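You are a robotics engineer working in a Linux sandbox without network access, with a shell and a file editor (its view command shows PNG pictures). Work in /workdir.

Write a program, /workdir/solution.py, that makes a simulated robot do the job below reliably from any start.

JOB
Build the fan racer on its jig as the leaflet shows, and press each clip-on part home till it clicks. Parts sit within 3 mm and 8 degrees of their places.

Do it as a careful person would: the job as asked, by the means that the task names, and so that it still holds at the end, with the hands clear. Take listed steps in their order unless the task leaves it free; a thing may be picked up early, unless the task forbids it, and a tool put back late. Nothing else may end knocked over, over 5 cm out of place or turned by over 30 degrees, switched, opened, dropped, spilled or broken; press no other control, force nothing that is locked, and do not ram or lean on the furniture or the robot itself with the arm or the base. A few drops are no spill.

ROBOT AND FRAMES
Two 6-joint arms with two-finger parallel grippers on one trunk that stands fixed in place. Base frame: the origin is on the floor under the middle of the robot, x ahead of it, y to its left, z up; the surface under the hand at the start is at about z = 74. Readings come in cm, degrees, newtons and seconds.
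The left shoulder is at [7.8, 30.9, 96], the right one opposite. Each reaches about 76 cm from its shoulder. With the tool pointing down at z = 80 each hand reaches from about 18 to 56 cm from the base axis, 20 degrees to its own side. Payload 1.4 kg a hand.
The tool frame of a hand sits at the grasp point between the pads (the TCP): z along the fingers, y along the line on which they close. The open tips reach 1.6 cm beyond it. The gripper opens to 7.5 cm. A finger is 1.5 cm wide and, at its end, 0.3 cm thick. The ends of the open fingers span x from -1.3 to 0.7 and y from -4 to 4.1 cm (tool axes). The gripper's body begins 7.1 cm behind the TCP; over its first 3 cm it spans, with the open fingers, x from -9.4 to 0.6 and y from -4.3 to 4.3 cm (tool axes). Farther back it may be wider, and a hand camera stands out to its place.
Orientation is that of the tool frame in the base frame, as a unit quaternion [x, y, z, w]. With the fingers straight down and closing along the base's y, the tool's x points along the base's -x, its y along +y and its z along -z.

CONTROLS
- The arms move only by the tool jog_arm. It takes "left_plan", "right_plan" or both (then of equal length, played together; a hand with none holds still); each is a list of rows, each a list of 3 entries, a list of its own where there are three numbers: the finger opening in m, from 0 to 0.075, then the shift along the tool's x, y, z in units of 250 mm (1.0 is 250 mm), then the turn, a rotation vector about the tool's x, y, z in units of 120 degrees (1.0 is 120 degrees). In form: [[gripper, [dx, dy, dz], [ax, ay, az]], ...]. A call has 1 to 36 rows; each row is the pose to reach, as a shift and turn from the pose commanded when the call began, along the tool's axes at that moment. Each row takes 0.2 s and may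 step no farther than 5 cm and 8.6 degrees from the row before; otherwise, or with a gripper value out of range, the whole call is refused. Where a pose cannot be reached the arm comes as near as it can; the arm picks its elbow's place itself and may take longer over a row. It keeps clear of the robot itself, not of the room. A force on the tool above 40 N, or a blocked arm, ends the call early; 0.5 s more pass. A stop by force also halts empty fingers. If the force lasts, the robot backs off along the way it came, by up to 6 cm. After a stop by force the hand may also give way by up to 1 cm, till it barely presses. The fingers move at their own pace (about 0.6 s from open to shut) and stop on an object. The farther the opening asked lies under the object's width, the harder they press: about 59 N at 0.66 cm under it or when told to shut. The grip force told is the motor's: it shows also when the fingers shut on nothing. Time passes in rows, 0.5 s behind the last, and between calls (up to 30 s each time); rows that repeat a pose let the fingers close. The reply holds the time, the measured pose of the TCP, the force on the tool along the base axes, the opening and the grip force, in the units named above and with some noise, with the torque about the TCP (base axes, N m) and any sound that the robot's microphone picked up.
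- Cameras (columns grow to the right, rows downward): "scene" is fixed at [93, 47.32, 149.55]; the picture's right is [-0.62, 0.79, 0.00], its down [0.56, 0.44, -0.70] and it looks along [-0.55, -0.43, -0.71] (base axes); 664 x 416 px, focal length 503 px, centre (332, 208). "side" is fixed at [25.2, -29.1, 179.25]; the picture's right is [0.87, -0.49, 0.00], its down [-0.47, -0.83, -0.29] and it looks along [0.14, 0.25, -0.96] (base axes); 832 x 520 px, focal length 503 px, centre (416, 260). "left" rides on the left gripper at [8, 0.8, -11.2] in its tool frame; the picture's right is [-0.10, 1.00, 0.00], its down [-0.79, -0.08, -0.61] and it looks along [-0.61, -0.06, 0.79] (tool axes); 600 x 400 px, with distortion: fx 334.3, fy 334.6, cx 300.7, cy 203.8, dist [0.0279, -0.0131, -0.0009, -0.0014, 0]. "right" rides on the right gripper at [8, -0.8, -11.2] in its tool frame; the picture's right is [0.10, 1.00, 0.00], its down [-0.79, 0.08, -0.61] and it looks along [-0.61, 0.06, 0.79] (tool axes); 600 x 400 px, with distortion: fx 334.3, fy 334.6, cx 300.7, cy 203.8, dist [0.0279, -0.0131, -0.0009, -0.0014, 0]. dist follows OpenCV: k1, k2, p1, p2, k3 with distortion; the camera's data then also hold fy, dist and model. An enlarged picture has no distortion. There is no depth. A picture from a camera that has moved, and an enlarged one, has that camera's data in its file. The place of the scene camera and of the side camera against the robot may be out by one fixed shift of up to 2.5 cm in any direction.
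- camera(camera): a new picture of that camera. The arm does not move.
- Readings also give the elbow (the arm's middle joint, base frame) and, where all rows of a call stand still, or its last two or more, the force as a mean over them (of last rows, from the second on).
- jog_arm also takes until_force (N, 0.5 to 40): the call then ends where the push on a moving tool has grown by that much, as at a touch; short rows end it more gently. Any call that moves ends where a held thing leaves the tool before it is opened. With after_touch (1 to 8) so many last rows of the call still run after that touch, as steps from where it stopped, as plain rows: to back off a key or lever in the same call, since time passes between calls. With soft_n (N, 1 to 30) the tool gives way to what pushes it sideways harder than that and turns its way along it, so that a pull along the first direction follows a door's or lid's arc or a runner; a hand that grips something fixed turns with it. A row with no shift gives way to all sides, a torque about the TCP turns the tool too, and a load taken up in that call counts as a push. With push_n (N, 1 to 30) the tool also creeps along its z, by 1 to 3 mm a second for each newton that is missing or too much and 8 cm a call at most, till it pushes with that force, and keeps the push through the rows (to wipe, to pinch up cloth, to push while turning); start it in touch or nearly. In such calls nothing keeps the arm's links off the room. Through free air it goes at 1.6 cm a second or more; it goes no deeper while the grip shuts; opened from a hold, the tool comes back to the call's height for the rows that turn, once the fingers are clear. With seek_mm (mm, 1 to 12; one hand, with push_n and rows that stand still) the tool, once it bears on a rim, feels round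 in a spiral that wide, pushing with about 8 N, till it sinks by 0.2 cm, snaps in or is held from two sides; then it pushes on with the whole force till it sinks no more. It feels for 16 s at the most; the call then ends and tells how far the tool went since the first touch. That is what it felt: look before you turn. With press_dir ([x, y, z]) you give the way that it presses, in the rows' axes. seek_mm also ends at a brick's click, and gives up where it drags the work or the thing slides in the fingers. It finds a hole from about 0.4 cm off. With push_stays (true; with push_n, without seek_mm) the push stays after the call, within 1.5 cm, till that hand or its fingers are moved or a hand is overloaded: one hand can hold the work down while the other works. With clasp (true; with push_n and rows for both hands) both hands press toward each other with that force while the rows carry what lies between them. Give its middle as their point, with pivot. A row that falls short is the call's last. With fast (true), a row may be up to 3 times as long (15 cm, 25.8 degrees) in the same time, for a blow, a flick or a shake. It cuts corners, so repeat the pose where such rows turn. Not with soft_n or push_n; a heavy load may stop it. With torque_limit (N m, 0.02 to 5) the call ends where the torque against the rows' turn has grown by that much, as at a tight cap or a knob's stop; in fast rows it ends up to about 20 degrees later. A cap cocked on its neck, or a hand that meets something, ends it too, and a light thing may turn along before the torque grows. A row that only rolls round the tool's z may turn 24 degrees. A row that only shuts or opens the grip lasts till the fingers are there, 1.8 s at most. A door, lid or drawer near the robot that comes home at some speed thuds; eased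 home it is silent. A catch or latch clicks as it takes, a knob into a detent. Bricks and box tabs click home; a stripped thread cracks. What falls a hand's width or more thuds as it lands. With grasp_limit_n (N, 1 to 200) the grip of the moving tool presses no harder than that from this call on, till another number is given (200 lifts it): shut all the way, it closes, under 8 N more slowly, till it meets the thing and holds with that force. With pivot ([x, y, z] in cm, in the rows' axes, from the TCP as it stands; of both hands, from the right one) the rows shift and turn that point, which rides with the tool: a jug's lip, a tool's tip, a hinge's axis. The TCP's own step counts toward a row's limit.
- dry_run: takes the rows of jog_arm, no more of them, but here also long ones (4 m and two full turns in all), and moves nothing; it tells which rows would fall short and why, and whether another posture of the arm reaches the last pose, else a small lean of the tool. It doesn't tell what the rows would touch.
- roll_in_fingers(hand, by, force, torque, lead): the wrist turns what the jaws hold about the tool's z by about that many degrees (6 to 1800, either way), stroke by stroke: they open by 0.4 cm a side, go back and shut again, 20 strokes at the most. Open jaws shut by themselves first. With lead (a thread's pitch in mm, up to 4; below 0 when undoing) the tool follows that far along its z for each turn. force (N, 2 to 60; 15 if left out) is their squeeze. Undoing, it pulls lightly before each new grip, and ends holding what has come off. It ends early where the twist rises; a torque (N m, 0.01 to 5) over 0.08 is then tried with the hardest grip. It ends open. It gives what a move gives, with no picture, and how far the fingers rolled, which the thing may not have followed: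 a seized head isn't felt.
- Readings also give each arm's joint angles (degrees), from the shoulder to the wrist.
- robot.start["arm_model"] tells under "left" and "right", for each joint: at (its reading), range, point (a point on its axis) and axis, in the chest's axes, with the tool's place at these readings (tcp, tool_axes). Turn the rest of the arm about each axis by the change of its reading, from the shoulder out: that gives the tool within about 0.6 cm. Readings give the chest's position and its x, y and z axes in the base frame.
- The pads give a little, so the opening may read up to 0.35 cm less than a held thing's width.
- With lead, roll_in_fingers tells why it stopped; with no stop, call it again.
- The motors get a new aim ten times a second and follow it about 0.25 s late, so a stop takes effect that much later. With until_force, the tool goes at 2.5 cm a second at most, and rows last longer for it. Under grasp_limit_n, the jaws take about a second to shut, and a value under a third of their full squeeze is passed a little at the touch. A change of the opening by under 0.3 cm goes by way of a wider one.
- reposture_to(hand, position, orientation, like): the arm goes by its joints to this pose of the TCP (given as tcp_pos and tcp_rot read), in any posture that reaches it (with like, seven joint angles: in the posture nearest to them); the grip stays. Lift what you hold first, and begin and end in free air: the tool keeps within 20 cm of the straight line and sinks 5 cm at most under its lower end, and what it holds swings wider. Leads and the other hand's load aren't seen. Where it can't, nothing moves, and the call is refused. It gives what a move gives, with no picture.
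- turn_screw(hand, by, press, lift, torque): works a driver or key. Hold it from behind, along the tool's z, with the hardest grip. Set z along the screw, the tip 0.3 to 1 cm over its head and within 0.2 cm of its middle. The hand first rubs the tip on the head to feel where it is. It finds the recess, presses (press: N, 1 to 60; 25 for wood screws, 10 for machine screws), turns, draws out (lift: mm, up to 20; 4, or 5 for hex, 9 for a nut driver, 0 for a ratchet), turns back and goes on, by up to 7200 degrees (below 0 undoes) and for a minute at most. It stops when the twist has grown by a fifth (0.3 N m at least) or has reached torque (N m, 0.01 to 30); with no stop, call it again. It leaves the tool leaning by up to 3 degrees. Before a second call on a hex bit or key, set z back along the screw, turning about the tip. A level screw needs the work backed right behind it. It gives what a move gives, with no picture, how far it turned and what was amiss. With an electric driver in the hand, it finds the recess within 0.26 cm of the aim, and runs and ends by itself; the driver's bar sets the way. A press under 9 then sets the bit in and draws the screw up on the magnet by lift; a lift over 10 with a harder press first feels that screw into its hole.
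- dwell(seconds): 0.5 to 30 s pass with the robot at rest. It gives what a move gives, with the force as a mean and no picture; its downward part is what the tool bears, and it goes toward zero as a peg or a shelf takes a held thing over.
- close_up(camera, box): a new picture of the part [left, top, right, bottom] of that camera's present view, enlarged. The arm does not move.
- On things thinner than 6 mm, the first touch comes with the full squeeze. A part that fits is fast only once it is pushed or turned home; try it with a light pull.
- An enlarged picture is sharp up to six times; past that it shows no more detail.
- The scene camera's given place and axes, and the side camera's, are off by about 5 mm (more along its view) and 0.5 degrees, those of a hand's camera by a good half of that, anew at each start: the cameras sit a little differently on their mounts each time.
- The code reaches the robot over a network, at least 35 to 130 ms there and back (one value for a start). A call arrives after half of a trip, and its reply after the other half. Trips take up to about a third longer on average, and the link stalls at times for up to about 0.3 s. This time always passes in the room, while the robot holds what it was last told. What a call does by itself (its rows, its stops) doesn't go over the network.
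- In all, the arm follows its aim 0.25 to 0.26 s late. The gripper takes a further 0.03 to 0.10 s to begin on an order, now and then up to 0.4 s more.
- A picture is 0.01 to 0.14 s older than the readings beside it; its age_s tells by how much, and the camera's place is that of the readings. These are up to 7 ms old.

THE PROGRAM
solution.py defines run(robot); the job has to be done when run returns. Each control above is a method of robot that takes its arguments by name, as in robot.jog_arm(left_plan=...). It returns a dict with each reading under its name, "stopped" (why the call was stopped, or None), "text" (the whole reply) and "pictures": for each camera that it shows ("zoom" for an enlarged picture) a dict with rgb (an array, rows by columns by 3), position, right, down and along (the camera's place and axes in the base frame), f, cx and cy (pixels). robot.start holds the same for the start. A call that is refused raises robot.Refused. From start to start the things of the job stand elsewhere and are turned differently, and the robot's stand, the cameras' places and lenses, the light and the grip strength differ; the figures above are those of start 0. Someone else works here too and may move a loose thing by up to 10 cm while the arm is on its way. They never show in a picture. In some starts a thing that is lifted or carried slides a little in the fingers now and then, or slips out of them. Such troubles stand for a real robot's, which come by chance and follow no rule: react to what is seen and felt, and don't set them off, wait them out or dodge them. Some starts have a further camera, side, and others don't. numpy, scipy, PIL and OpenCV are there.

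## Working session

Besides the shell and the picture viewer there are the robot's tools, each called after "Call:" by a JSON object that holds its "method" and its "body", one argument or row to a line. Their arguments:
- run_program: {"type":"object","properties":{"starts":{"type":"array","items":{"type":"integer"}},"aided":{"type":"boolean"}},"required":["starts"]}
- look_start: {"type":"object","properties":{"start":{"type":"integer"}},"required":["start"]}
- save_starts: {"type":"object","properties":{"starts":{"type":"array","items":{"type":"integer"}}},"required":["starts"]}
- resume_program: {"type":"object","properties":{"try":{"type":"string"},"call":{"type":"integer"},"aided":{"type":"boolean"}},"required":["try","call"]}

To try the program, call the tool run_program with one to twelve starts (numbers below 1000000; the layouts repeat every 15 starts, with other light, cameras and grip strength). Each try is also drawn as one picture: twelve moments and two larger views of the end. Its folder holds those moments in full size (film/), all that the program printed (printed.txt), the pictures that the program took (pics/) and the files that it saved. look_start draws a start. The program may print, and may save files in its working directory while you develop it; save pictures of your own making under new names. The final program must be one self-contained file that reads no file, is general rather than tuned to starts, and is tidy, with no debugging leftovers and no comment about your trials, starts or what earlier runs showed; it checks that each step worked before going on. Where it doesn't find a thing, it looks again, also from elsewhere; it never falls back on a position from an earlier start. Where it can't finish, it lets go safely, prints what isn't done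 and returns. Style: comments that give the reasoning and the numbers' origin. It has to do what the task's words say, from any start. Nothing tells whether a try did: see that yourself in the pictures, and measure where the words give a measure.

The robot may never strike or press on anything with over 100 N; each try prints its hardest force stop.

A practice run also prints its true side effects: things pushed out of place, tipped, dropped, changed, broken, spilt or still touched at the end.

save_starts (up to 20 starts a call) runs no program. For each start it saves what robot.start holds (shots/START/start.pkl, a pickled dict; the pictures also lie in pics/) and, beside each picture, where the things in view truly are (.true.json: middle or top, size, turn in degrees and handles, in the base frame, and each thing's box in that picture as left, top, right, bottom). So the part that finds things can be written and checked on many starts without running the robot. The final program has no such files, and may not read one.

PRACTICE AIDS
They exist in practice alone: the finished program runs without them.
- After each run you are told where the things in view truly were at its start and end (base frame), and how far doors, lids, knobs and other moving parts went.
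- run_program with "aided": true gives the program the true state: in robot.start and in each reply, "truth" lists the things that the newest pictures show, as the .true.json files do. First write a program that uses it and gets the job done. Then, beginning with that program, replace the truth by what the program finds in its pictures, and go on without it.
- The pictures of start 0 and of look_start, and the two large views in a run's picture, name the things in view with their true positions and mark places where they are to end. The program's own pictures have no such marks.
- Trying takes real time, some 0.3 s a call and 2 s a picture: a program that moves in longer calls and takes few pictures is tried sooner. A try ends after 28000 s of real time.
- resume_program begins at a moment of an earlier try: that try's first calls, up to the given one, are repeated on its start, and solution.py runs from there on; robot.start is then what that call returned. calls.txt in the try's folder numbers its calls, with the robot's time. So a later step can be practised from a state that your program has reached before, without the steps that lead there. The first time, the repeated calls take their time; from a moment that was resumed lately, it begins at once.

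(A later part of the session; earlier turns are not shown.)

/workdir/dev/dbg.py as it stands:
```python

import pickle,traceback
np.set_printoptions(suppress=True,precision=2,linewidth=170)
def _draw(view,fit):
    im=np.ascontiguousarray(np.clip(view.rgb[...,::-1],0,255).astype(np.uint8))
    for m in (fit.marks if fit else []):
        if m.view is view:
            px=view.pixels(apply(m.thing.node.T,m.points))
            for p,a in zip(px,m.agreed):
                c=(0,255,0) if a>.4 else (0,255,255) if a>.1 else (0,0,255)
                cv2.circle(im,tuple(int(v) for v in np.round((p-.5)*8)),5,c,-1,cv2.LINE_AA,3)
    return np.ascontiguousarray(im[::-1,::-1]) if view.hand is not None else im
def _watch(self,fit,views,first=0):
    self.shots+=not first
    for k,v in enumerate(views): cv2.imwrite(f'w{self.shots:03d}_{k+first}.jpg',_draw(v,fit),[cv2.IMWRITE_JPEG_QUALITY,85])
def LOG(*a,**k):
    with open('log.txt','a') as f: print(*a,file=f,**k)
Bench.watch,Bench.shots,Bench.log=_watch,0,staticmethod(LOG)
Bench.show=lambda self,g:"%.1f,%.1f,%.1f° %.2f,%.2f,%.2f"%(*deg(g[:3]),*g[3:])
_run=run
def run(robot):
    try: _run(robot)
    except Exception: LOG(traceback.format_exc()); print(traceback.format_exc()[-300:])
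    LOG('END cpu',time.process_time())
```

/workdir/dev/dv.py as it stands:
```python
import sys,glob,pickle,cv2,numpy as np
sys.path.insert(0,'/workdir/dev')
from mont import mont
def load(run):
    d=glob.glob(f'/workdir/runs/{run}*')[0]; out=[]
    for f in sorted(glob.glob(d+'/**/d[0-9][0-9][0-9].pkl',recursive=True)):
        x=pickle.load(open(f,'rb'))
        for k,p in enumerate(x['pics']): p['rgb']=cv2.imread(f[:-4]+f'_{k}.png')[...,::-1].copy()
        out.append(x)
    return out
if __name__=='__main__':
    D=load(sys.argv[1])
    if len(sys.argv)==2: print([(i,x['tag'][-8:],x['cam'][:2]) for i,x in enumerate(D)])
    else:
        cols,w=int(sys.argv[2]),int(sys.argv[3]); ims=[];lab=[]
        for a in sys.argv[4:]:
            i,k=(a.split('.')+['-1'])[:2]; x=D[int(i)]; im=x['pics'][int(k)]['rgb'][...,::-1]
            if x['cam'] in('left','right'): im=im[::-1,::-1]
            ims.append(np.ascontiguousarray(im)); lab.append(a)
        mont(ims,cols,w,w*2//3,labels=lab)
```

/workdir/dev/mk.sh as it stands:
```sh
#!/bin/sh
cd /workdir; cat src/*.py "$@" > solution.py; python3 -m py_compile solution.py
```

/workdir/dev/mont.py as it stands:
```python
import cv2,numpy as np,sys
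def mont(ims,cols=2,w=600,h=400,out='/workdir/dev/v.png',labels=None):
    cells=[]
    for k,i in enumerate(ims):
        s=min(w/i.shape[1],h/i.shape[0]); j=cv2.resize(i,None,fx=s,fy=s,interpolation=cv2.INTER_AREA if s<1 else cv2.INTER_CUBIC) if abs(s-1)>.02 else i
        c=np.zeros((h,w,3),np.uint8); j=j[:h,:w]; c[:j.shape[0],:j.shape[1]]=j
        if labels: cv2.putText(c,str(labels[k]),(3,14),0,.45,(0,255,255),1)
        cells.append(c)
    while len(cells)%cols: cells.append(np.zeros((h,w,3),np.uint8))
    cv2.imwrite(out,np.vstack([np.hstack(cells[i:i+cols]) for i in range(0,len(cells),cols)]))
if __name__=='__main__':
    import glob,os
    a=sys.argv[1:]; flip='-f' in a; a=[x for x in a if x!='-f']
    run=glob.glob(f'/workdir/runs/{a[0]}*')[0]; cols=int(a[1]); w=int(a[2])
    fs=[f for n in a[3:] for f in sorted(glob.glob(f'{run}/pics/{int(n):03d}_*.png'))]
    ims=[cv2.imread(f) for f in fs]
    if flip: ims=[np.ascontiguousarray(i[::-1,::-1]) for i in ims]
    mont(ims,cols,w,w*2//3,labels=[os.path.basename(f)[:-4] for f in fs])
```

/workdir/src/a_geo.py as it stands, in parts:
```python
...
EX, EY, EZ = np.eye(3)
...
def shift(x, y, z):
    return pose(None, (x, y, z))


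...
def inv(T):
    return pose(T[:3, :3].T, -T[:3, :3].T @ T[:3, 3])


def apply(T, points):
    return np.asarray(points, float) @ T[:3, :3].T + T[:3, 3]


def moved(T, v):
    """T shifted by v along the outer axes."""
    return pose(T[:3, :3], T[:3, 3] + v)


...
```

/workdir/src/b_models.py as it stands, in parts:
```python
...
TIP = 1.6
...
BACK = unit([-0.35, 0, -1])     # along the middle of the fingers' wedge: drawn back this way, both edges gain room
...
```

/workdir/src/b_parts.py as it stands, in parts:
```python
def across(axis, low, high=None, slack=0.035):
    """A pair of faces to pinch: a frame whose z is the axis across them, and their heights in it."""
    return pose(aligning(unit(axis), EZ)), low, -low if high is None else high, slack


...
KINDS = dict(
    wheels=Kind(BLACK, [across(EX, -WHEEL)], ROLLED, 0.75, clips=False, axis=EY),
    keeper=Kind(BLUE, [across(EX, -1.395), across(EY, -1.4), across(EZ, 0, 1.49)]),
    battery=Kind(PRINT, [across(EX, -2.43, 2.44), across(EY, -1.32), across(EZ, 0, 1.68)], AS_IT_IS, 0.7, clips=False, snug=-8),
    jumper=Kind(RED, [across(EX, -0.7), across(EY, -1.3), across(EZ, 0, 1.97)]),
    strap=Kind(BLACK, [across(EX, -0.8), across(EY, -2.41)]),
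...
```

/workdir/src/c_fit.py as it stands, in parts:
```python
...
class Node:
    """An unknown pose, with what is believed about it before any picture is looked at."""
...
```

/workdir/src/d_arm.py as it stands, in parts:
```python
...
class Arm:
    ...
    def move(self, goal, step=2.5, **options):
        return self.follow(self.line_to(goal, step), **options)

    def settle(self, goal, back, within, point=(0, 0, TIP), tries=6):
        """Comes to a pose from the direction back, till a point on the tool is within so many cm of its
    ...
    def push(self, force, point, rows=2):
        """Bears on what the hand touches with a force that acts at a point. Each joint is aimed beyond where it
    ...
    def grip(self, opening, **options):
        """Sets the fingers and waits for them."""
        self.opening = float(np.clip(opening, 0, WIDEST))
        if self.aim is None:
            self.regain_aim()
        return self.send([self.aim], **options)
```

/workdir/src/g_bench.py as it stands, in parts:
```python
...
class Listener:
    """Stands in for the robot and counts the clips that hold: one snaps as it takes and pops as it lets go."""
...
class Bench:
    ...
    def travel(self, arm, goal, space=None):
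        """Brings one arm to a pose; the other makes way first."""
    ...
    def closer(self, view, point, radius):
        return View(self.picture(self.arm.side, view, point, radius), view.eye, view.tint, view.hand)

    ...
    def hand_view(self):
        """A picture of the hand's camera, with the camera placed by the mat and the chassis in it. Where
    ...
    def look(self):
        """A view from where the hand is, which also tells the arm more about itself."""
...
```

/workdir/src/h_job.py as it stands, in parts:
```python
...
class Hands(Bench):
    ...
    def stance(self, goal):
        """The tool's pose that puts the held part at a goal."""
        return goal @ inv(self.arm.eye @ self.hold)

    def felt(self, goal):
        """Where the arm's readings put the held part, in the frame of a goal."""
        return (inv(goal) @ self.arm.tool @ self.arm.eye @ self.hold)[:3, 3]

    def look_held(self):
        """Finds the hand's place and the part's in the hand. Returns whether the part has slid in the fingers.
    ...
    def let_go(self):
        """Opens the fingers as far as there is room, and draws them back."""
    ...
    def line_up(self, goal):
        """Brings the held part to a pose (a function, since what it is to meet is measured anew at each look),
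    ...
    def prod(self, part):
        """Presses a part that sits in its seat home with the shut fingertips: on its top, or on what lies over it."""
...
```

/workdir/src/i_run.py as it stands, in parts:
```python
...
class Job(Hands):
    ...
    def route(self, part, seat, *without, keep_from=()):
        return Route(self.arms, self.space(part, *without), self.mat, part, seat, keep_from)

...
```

View /workdir/dev/leaf2.png

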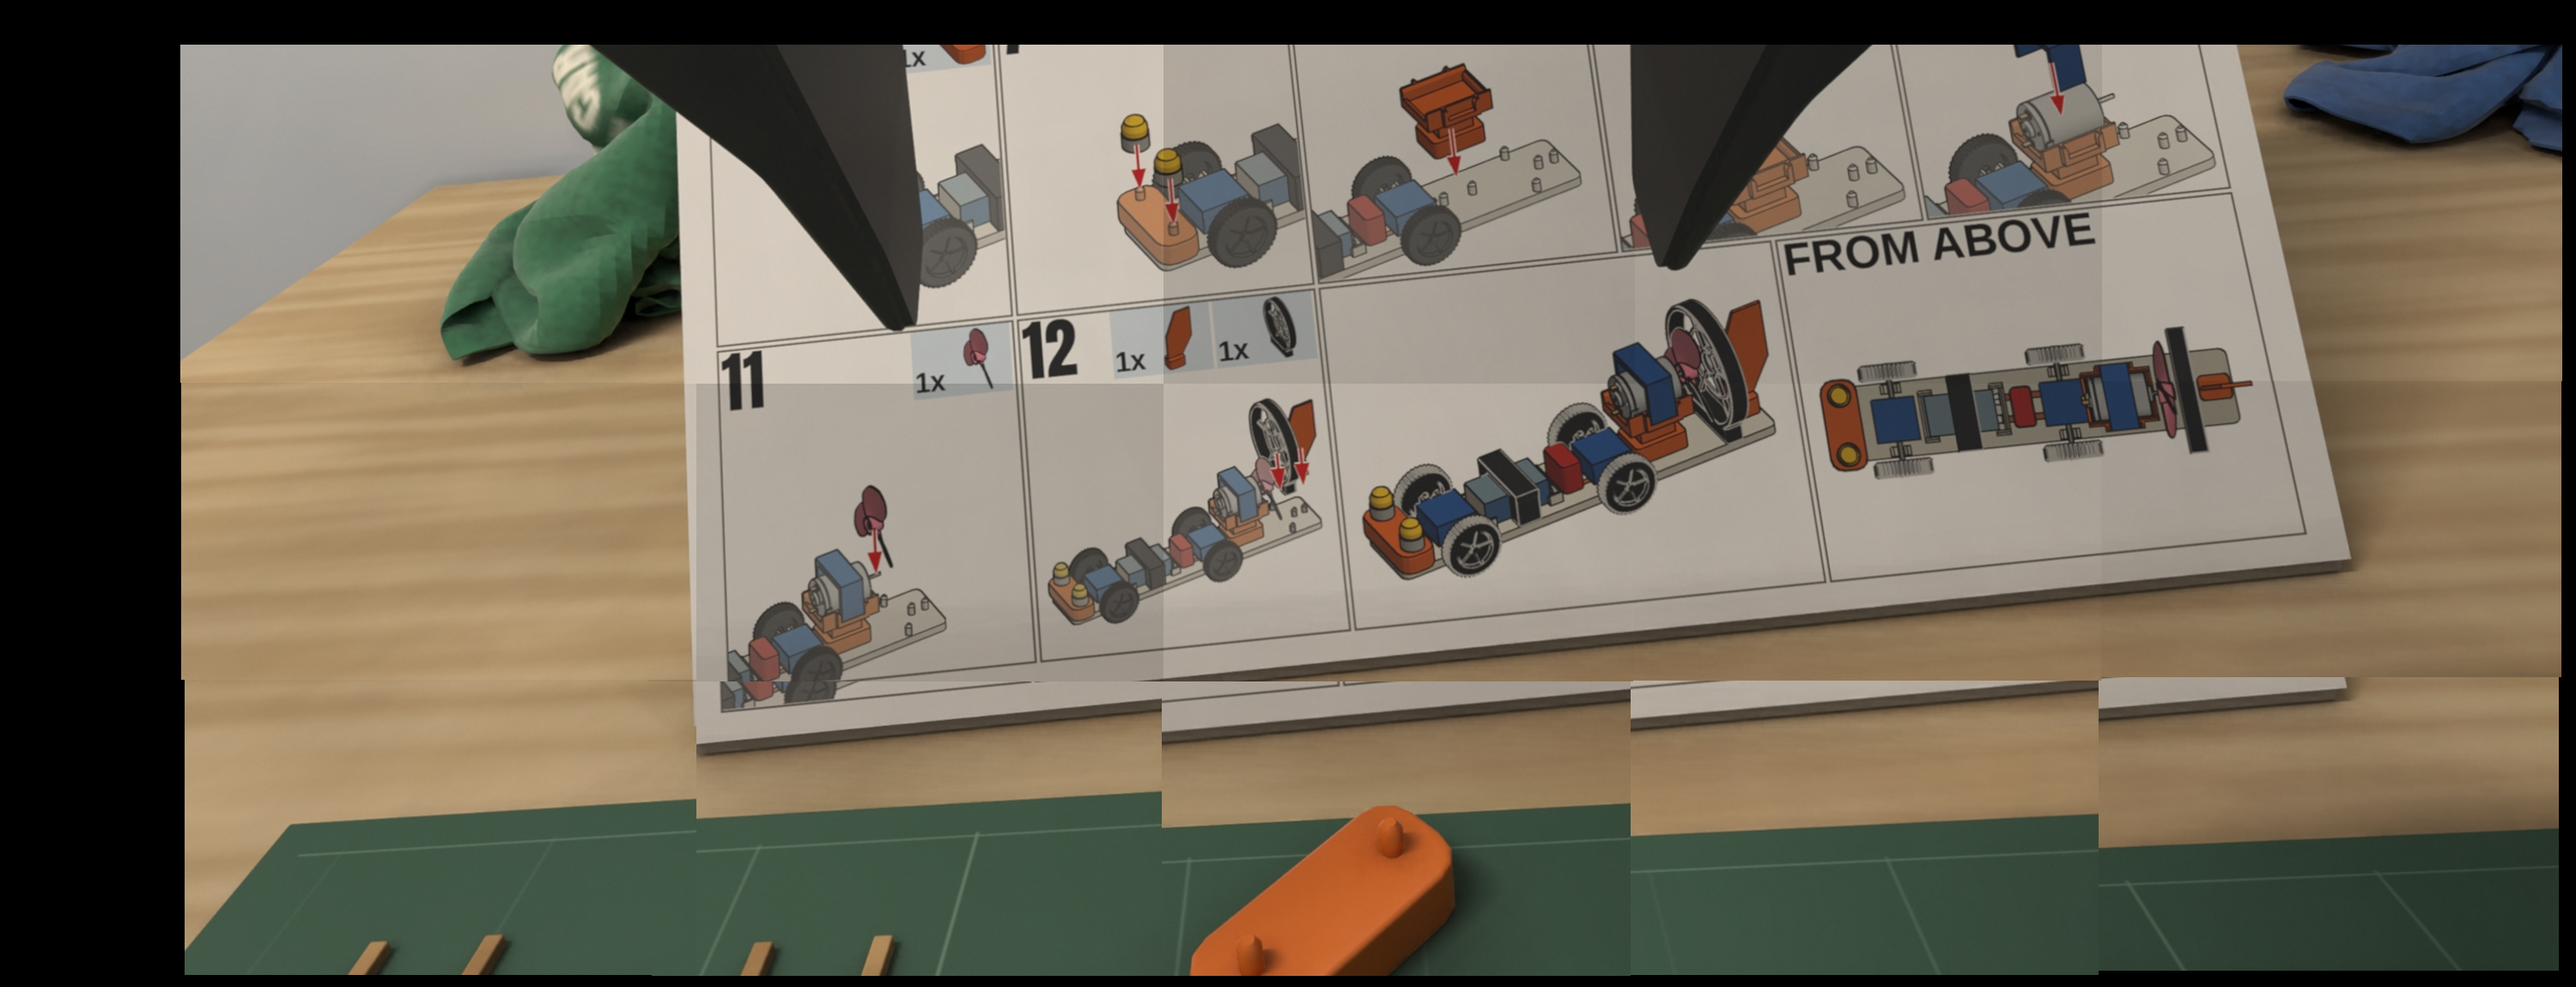

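```bash
cd /workdir; cat dev/lg.py dev/w.py dev/lib.py; ls runs; python3 dev/lg.py 023_start17 10 12 40
```

```text
import sys,re,glob
# lg.py RUN [from_step [to_step [maxlines]]] : compact log
a=sys.argv[1:]; t=open(glob.glob(f'/workdir/runs/{a[0]}*')[0]+'/log.txt').read()
lo,hi,mx=(int(x) for x in (a[1:]+['-1','99','60'][len(a)-1:]))
t=re.sub(r' jog_arm t=[\d.]+','',t); t=re.sub(r' h0\.[3-9]\d','',t); t=t.replace('  in [0. 0.]',' in').replace('0.','.').replace('-.00','0').replace('.00','0')
t=re.sub(r'TROUBLE the ','TR ',t); t=re.sub(r' room [\d.]+','',t)
step=-1; n=0
for l in t.splitlines():
    m=re.match(r'.*STEP (\d+)',l)
    if m: step=int(m[1])
    if lo<=step<=hi:
        n+=1
        if n<=mx: print(l)
import sys,glob,cv2
sys.path.insert(0,'/workdir/dev'); from mont import mont
a=sys.argv[1:]; d=glob.glob(f'/workdir/runs/{a[0]}*')[0]; cols,w=int(a[1]),int(a[2]); ims=[]
for x in a[3:]:
    n,k=(x.split('.')+['1'])[:2]; f=glob.glob(f'{d}/**/w{int(n):03d}_{k}.jpg',recursive=True) or glob.glob(f'{d}/**/w{int(n):03d}_0.jpg',recursive=True)
    ims.append(cv2.imread(f[0]))
mont(ims,cols,w,w*2//3,labels=a[3:])
import os
os.environ['OMP_NUM_THREADS']=os.environ['OPENBLAS_NUM_THREADS']='1'
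import sys,pickle,json,glob
sys.path.insert(0,'/workdir/dev')
for f in sorted(glob.glob('/workdir/src/*.py')): exec(compile(open(f).read(),f,'exec'))
from dv import load
from mont import mont
np.set_printoptions(suppress=True,precision=3,linewidth=170)
def meas(r,side): return pose(Rotation.from_quat(r[side+'_tcp_rot']).as_matrix(),r[side+'_tcp_pos'])
def draw(view,fit,scale=1,flip=None,crop=None):
    im=np.clip(view.rgb[...,::-1],0,255).astype(np.uint8)
    if scale!=1: im=cv2.resize(im,None,fx=scale,fy=scale,interpolation=cv2.INTER_CUBIC)
    im=np.ascontiguousarray(im)
    for m in (fit.marks if fit else []):
        if m.view is view:
            px=view.pixels(apply(m.thing.node.T,m.points))*scale
            for p,a in zip(px,m.agreed):
                c=(0,255,0) if a>.4 else (0,255,255) if a>.1 else (0,0,255)
                cv2.circle(im,tuple(np.round((p-.5)*8).astype(int)),5 if scale<1.5 else 8,c,-1,cv2.LINE_AA,3)
    if crop is not None:
        c=(np.array(crop)*scale).astype(int); im=im[max(0,c[1]):c[3],max(0,c[0]):c[2]]
    if (view.hand is not None) if flip is None else flip: im=np.ascontiguousarray(im[::-1,::-1])
    return im
def truths(s):
    seen={}
    for f in glob.glob(f'/workdir/shots/{s%15}/pics/*.true.json'):
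        for t in json.load(open(f))['things']: seen[(t['name'],tuple(t['centre']))]=t
    return [t for k,t in sorted(seen.items())]
def matpose(s):
    g=[t for t in truths(s) if t['name']=='fan guard'][0]['centre']; return shift(g[0]+.48,g[1]+21.98,75.2)
def kindof(name): return 'wheels' if 'wheel' in name else name.split()[-1]
def tpose(t,M=None):
    k=kindof(t['name'])
    if k=='motor': return M@shift(10.0,-30.37,1.38)@turn(EZ,-90)
    if k=='propeller': return M@shift(.5,-30.47,1.0)@turn(EZ,-90)
    mid=SHAPES[k].middle
    T=shift(*t['centre'])@turn(EZ,t['yaw'])@shift(*-mid)
    if k!='wheels' and t['tilt']==0: T[2,3]=t['foot_top_z'][0]
    return T
def oldfingers(w):
    L=[]
    for s in(-1,1):
        for prof in ([(1.6,-.6,.3),(-1.1,-3.4,.75)],[(-1.1,-3.4,.75),(-6.,-8.5,2.9),(-7.5,-9.4,2.9)]):
            L.append(Piece([(x,s*(w/2+y),z) for z,xb,t in prof for x in(xb,.65) for y in(0,t)],HIDDEN,.12,0))
    return L+[box((-9.4,.7),(-4.8,4.8),(-11,-6.9),HIDDEN,trust=0)]
def mkviews(x,cm=1.,degrees=4):
    cam=x['cam']; T=camera_pose(x['pics'][0]); eye=Node(T,cm,degrees); hand=None
    if cam in('left','right'): hand=(oldfingers(x['r'][cam+'_width']),inv(T)@meas(x['r'],cam))
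    return [View(p,eye,hand=hand) for p in x['pics']]
def trueworld(s):
    M=matpose(s); th=[Thing(MAT_SHAPE,M,lines=MAT_LINES),Thing(CHASSIS_SHAPE,M@CHASSIS_ON_MAT)]
    for t in truths(s):
        k=kindof(t['name'])
        if t['tilt']==0 or k=='motor': th.append(Thing(SHAPES[k],tpose(t,M),.7))
    return th
rng=np.random.default_rng(0)
def locate(V,th,fine=True):
    t=mat_tint(V[0].rgb)
    for v in V: v.tint=np.r_[t,0]
    align_roughly(V[0],th,rng); f=Fit(V[:1],th,(1.2,.7,.4,.25))
    if fine: f=Fit(V,th,(.25,.12,.08))
    return f
002_start0
003_start0
004_start0
005_start0
006_start13
006_start8
007_start10
007_start2
007_start6
007_start8
008_start0
009_start0
009_start1
009_start2
010_start0
010_start1
011_start0
011_start1
012_start12
013_start2
013_start9
014_start10
014_start2
014_start5
014_start9
015_start8
015_start9
016_start17
016_start2
017_start12
017_start2
017_start8
017_start9
018_start12
018_start2
018_start8
018_start9
019_start0
019_start1
019_start10
019_start11
019_start13
019_start14
019_start3
019_start4
019_start5
019_start6
019_start7
019_start8
020_start2
020_start8
021_start2
021_start8
022_start8
023_start15
023_start16
023_start17
023_start19
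023_start20
023_start22
023_start24
023_start26
STEP 10 pylon t=846 cpu=81
 inspect pylon 2 views sup .50 margin .06 at [13.4  3.6  2. ] tilt 0 149
 take left cost 1.4 w 4.52/6.8 weak 1.4 tilt 30   (astray) [-31.29  63.65  36.67  54.23  19.38 -32.36] [-31.56  62.5   41.5   5.62  19.68 -32.37]
 [.51 .04 0] [.54 .03 0] off .03 width 4.47 sup .43 in hand .5,-.6,.6° -.03,.05,.02 152
 open +1.21 jump .08,-.01,.05 set down at [-6. -7.  .] tilt 0 sup .54 -.1,.0,-.8° .15,.11,.02 154
 take right cost 4.1 w 4.52/6.8 weak 1.7 tilt 12 [.50 .05 0] [.51 .05 0] off .06 width 4.45 sup .38 in hand .1,-.0,.2° .02,.08,.18 157
 in (.04,0) F0:.01,-.04,.07 <snap> F3:-.02,-.10,.02 HOME 160
 open +1.21 jump 0,0,.01 end .50 accept .06 .4 .1,.3,-.2° -.03,-.01,.05 161
STEP 11 motor t=925 cpu=92
 inspect motor 2 views sup .47 margin .16 at [ 1.  -3.8   1.4] tilt 0 163
 take right cost 5.6 w 2.76/5.1 weak 2.6 tilt 12 [.37 .04 1] [.38 .04 0] off .09 width 2.65 sup .37 in hand .4,.1,-.1° .04,.01,.43 166
 in (-.09,-.04) (.12,.09) (.04,-.02) F0:.06,-.14,.27 snug .37,-.22,.18 HOME 171
 open +1.21 jump .01,-.01,-.07 end .45 accept .16 .7 -1.0,-.4,-.6° .06,.13,.07 172
 gauge .37 -.2,.3,-.7° .02,.12,0 176
STEP 12 clamp t=1004 cpu=101
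 inspect clamp 2 views sup .54 margin 10 at [-13.1  -1.4   1.5] tilt 0 178
 take right cost 3.2 w 4.20/6.5 weak 1.1 tilt 18 [.68 .05 0] [.68 .06 0] off .11 width 4.11 sup .52 in hand -.6,.7,.4° -.01,.04,.12 181
 in (.09,.12) (-.13,0) (.12,-.11) (.04,.01) <snap, pop> F0:.01,-.06,.08 F3:.03,-.09,.11 F6:.03,-.08,.14 F10:.10,-.14,.14 F15:.14,-.26,.18 F20:.21,-.42,.12 HOME 187
 open +1.21 jump .01,-.02,-.03 end .67 accept .05 .4 -.1,.2,-.4° .04,-.02,.03 188
 prod clamp right .1 -.01,-.05,-.46 .01,-.17,-.57 .06,-.24,-.67 190
 prod pylon right .1 .11,-.06,-.50 .12,-.17,-.59 .14,-.27,-.70 192
 prod keeper right .1 .07,-.04,-.34 .06,.05,-.54 .01,.13,-.66 194
 prod clamp right .1 .07,-.05,-.42 .04,-.15,-.54 .08,-.26,-.66 196
 prod pylon right .1 .01,.04,-.45 .01,-.02,-.56 .04,-.14,-.68 198
 prod keeper right .1 -.07,.08,-.42 -.08,.18,-.56 -.12,.28,-.66 200
 prod jumper right .1 .09,-.03,-.35 .15,-.07,-.49 .24,-.15,-.62 202
 prod strap right .1 -.12,.09,-.37 -.12,.18,-.52 -.16,.26,-.62 204
 prod keeper right .4 .01,-.05,-.42 .05,-.16,-.56 .12,-.26,-.78 206
 prod lamp right .4 -.02,.02,-.37 .07,.07,-.56 <pop> .14,.12,-.67 208
 prod lamp right .4 -.01,.06,-.36 .03,.13,-.53 .10,.21,-.67 210
 prod bumper right .7 <snap> .08,0,-.30 .01,.07,-.52 -.03,.14,-.67 212
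 inspect clamp 2 views None 214
   LOST clamp [ 4.52 -5.58  6.11]
 TR clamp isn't where it was thought to be 214
survey 13: 5 views [('clamp', [4.0, -6.0])] missing []
 inspect clamp 2 views sup .56 margin .52 at [ 4.5 -5.6  6.1] tilt 1 221
 accept .05 1.1 .1,-.8,-.6° 0,-.02,-.05 221
 prod clamp right .1 .04,-.05,-.46 .01,-.12,-.54 .06,-.18,-.65 223
 prod pylon right .1 .02,-.12,-.46 .02,-.21,-.60 .05,-.29,-.66 225
 prod keeper right .1 .01,0,-.41 .04,.10,-.51 .04,.18,-.62 227
```

```bash
cd /workdir; cat >> dev/dbg.py <<'EOF'
# ---- dev abort
class Abort(BaseException): pass
LIMIT=[1900]
_getattr=Listener.__getattr__
def _ga(self,control):
    f=_getattr(self,control)
    def call(**a):
        r=f(**a)
        if 'truth' in r: TRUTH[:]=r['truth']
        if r.get('time',0)>LIMIT[0]: raise Abort()
        return r
    return call
TRUTH=[]
Listener.__getattr__=_ga
_run2=run
def run(robot):
    try: _run2(robot)
    except Abort: LOG('ABORT'); print('abort')
def truth(self,*names):
    out=[]
    for t in TRUTH:
        if any(n in t['name'] for n in names):
            out.append("%s %.2f,%.2f,%.2f t%s y%s"%(t['name'].split()[-1],*apply(inv(self.car),t['centre']),t['tilt'],t['yaw']))
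    LOG(' TRUE',*out,sep=' | ')
EOF
cat > dev/x9.py <<'EOF'

LIMIT[0]=800
_placed=Job.placed
Job.placed=lambda self,k: True if k<10 else _placed(self,k)
KINDS['clamp'].pinches=[across(EY,-2.1)]
def _mend(self,point):
    if self.robot.clicks<self.clips_due:
        LOG(' (short of',self.clips_due-self.robot.clicks,'clicks)')
        near=sorted([p for p in self.parts if p.step is not None and KINDS[p.kind].clips],key=lambda p:-p.step)
        if near[0].kind in ('fin','guard','propeller','pylon'):
            self.prod(near[0])
            if self.robot.clicks<self.clips_due and near[0].kind=='propeller': self.prod(near[1]); deep(self)
        self.robot.clicks=self.clips_due
Job.mend=_mend
def shot(self):
    v=self.hand_view(); c=self.closer(v,apply(self.car,(5.6,0,2.5)),5); self.watch(None,[v,c]); LOG(' shot',self.shots,end=''); truth(self,'pylon','motor','clamp','propeller')
def presses(self,goal,forces):
    arm=self.arm; n=self.robot.snaps
    for f in forces:
        if self.robot.snaps>n: break
        arm.push(-f*EZ,apply(goal,(0,0,.4))); LOG(f" F{f}",end='')
    arm.push(np.zeros(3),goal[:3,3])
def deep(self,there=False):
    arm,tool=DEEP
    tool=moved(tool,(3.0-apply(inv(self.car)@tool,[(.6,0,TIP),(-.58,0,TIP)])[:,2].max()-.15)*EZ)
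    tool=moved(tool,-apply(inv(self.car)@tool@shift(0,0,0),(0,0,TIP))[0]*self.car[:3,0]+5.6*self.car[:3,0])
    LOG(' deep',end='')
    if there: arm.grip(6.2)
    else:
        arm.opening=6.2; self.travel(arm,moved(tool,5*EZ)); self.look()
    arm.move(moved(tool,.5*EZ)); self.look(); arm.move(tool); arm.settle(tool,EZ,.1); arm.grip(3.4); LOG(' w',arm.width,end='')
    presses(self,self.car@shift(5.6,0,0),(3,6,10,15)); shot(self)
    arm.grip(6.2); arm.move(arm.tool@shift(*5*BACK),1.0); shot(self)
_carry=Job.carry
def carry(self,route,step=None):
    global DEEP
    if step!=12: return _carry(self,route,step)
    arm,part=self.arm,self.held
    goal,at=route.goal(arm,self.stance(np.eye(4)),self.grasp,True)
    if not at: return _carry(self,route,step)
    self.travel(arm,self.stance(goal@shift(0,0,4))); self.look_held()
    self.line_up(lambda: goal@shift(0,0,1.05)); truth(self,'pylon','motor','clamp')
    DEEP=arm,self.stance(goal); due=self.clips_due+1
    if self.car[1,3]<-2.5:
        LOG(' LOOSE',end=''); arm.move(self.stance(goal@shift(0,0,.35)),.5); LOG(" %.2f,%.2f,%.2f"%tuple(self.felt(goal)),end='')
        self.let_go(); shot(self); part.node=Node(goal); part.step=12
        if self.robot.clicks<due: self.prod(part); shot(self)
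        if self.robot.clicks<due: deep(self)
    else:
        LOG(' PULL',end=''); arm.move(self.stance(goal@shift(0,0,-.1)),.5); LOG(" %.2f,%.2f,%.2f"%tuple(self.felt(goal)),end='')
        if self.robot.snaps<2: presses(self,goal,(3,6))
        shot(self)
        if self.robot.clicks<due:
            LOG(' lift',end=''); arm.move(moved(arm.tool,.45*EZ),.5); LOG(" %.2f,%.2f,%.2f"%tuple(self.felt(goal)),end=''); shot(self)
            arm.move(self.stance(goal@shift(0,0,-.1)),.5); LOG(" down %.2f,%.2f,%.2f"%tuple(self.felt(goal)),end='')
            if self.robot.clicks<due: presses(self,goal,(3,6))
            shot(self)
        self.let_go(); part.node=Node(goal); part.step=12
        if self.robot.clicks<due: deep(self)
    part.weight=.5
    LOG(' clamp done clicks',self.robot.clicks,'of',due); self.robot.clicks=due
    return False
Job.carry=carry
_acc=Job.accept
def acc(self,part,step):
    truth(self,*{part.kind,'pylon'}); return _acc(self,part,step)
Job.accept=acc
_lu=Hands.line_up
def lu(self,goal):
    _lu(self,goal)
    if self.held.kind in('propeller','fin','guard'): LOG(' believed %.2f,%.2f,%.2f'%tuple(apply(inv(self.car)@self.arm.tool@self.arm.eye@self.hold,self.held.shape.middle)),end=''); truth(self,self.held.kind,*['motor']*(self.held.kind=='propeller'))
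Hands.line_up=lu
EOF
dev/mk.sh dev/dbg.py dev/x9.py; python3 - <<'EOF'
import json
t=json.load(open('/workdir/shots/2/pics/000_scene.true.json'))['things']
print([x for x in t if 'prop' in x['name'] or 'motor' in x['name']])
EOF
```

```text
[{'name': 'racer motor', 'centre': [55.5, -30.8, 76.6], 'size': [2.7, 2.7, 5.7], 'yaw': -180.0, 'tilt': 90, 'foot_top_z': [75.2, 77.9], 'box': [263, 129, 274, 144]}, {'name': 'motor pylon', 'centre': [58.9, 3.6, 77.2], 'size': [4.5, 4.2, 4.0], 'yaw': 97.0, 'tilt': 0, 'foot_top_z': [75.2, 79.2], 'box': [229, 204, 248, 229]}, {'name': 'motor clamp', 'centre': [32.4, -1.4, 76.7], 'size': [1.8, 4.2, 3.0], 'yaw': 43.0, 'tilt': 0, 'foot_top_z': [75.2, 78.2], 'box': [342, 194, 359, 214]}, {'name': 'pink propeller', 'centre': [46.2, -30.0, 76.7], 'size': [5.8, 6.2, 1.0], 'yaw': -90.0, 'tilt': 0, 'foot_top_z': [76.2, 77.2], 'box': [290, 130, 311, 142]}]
```

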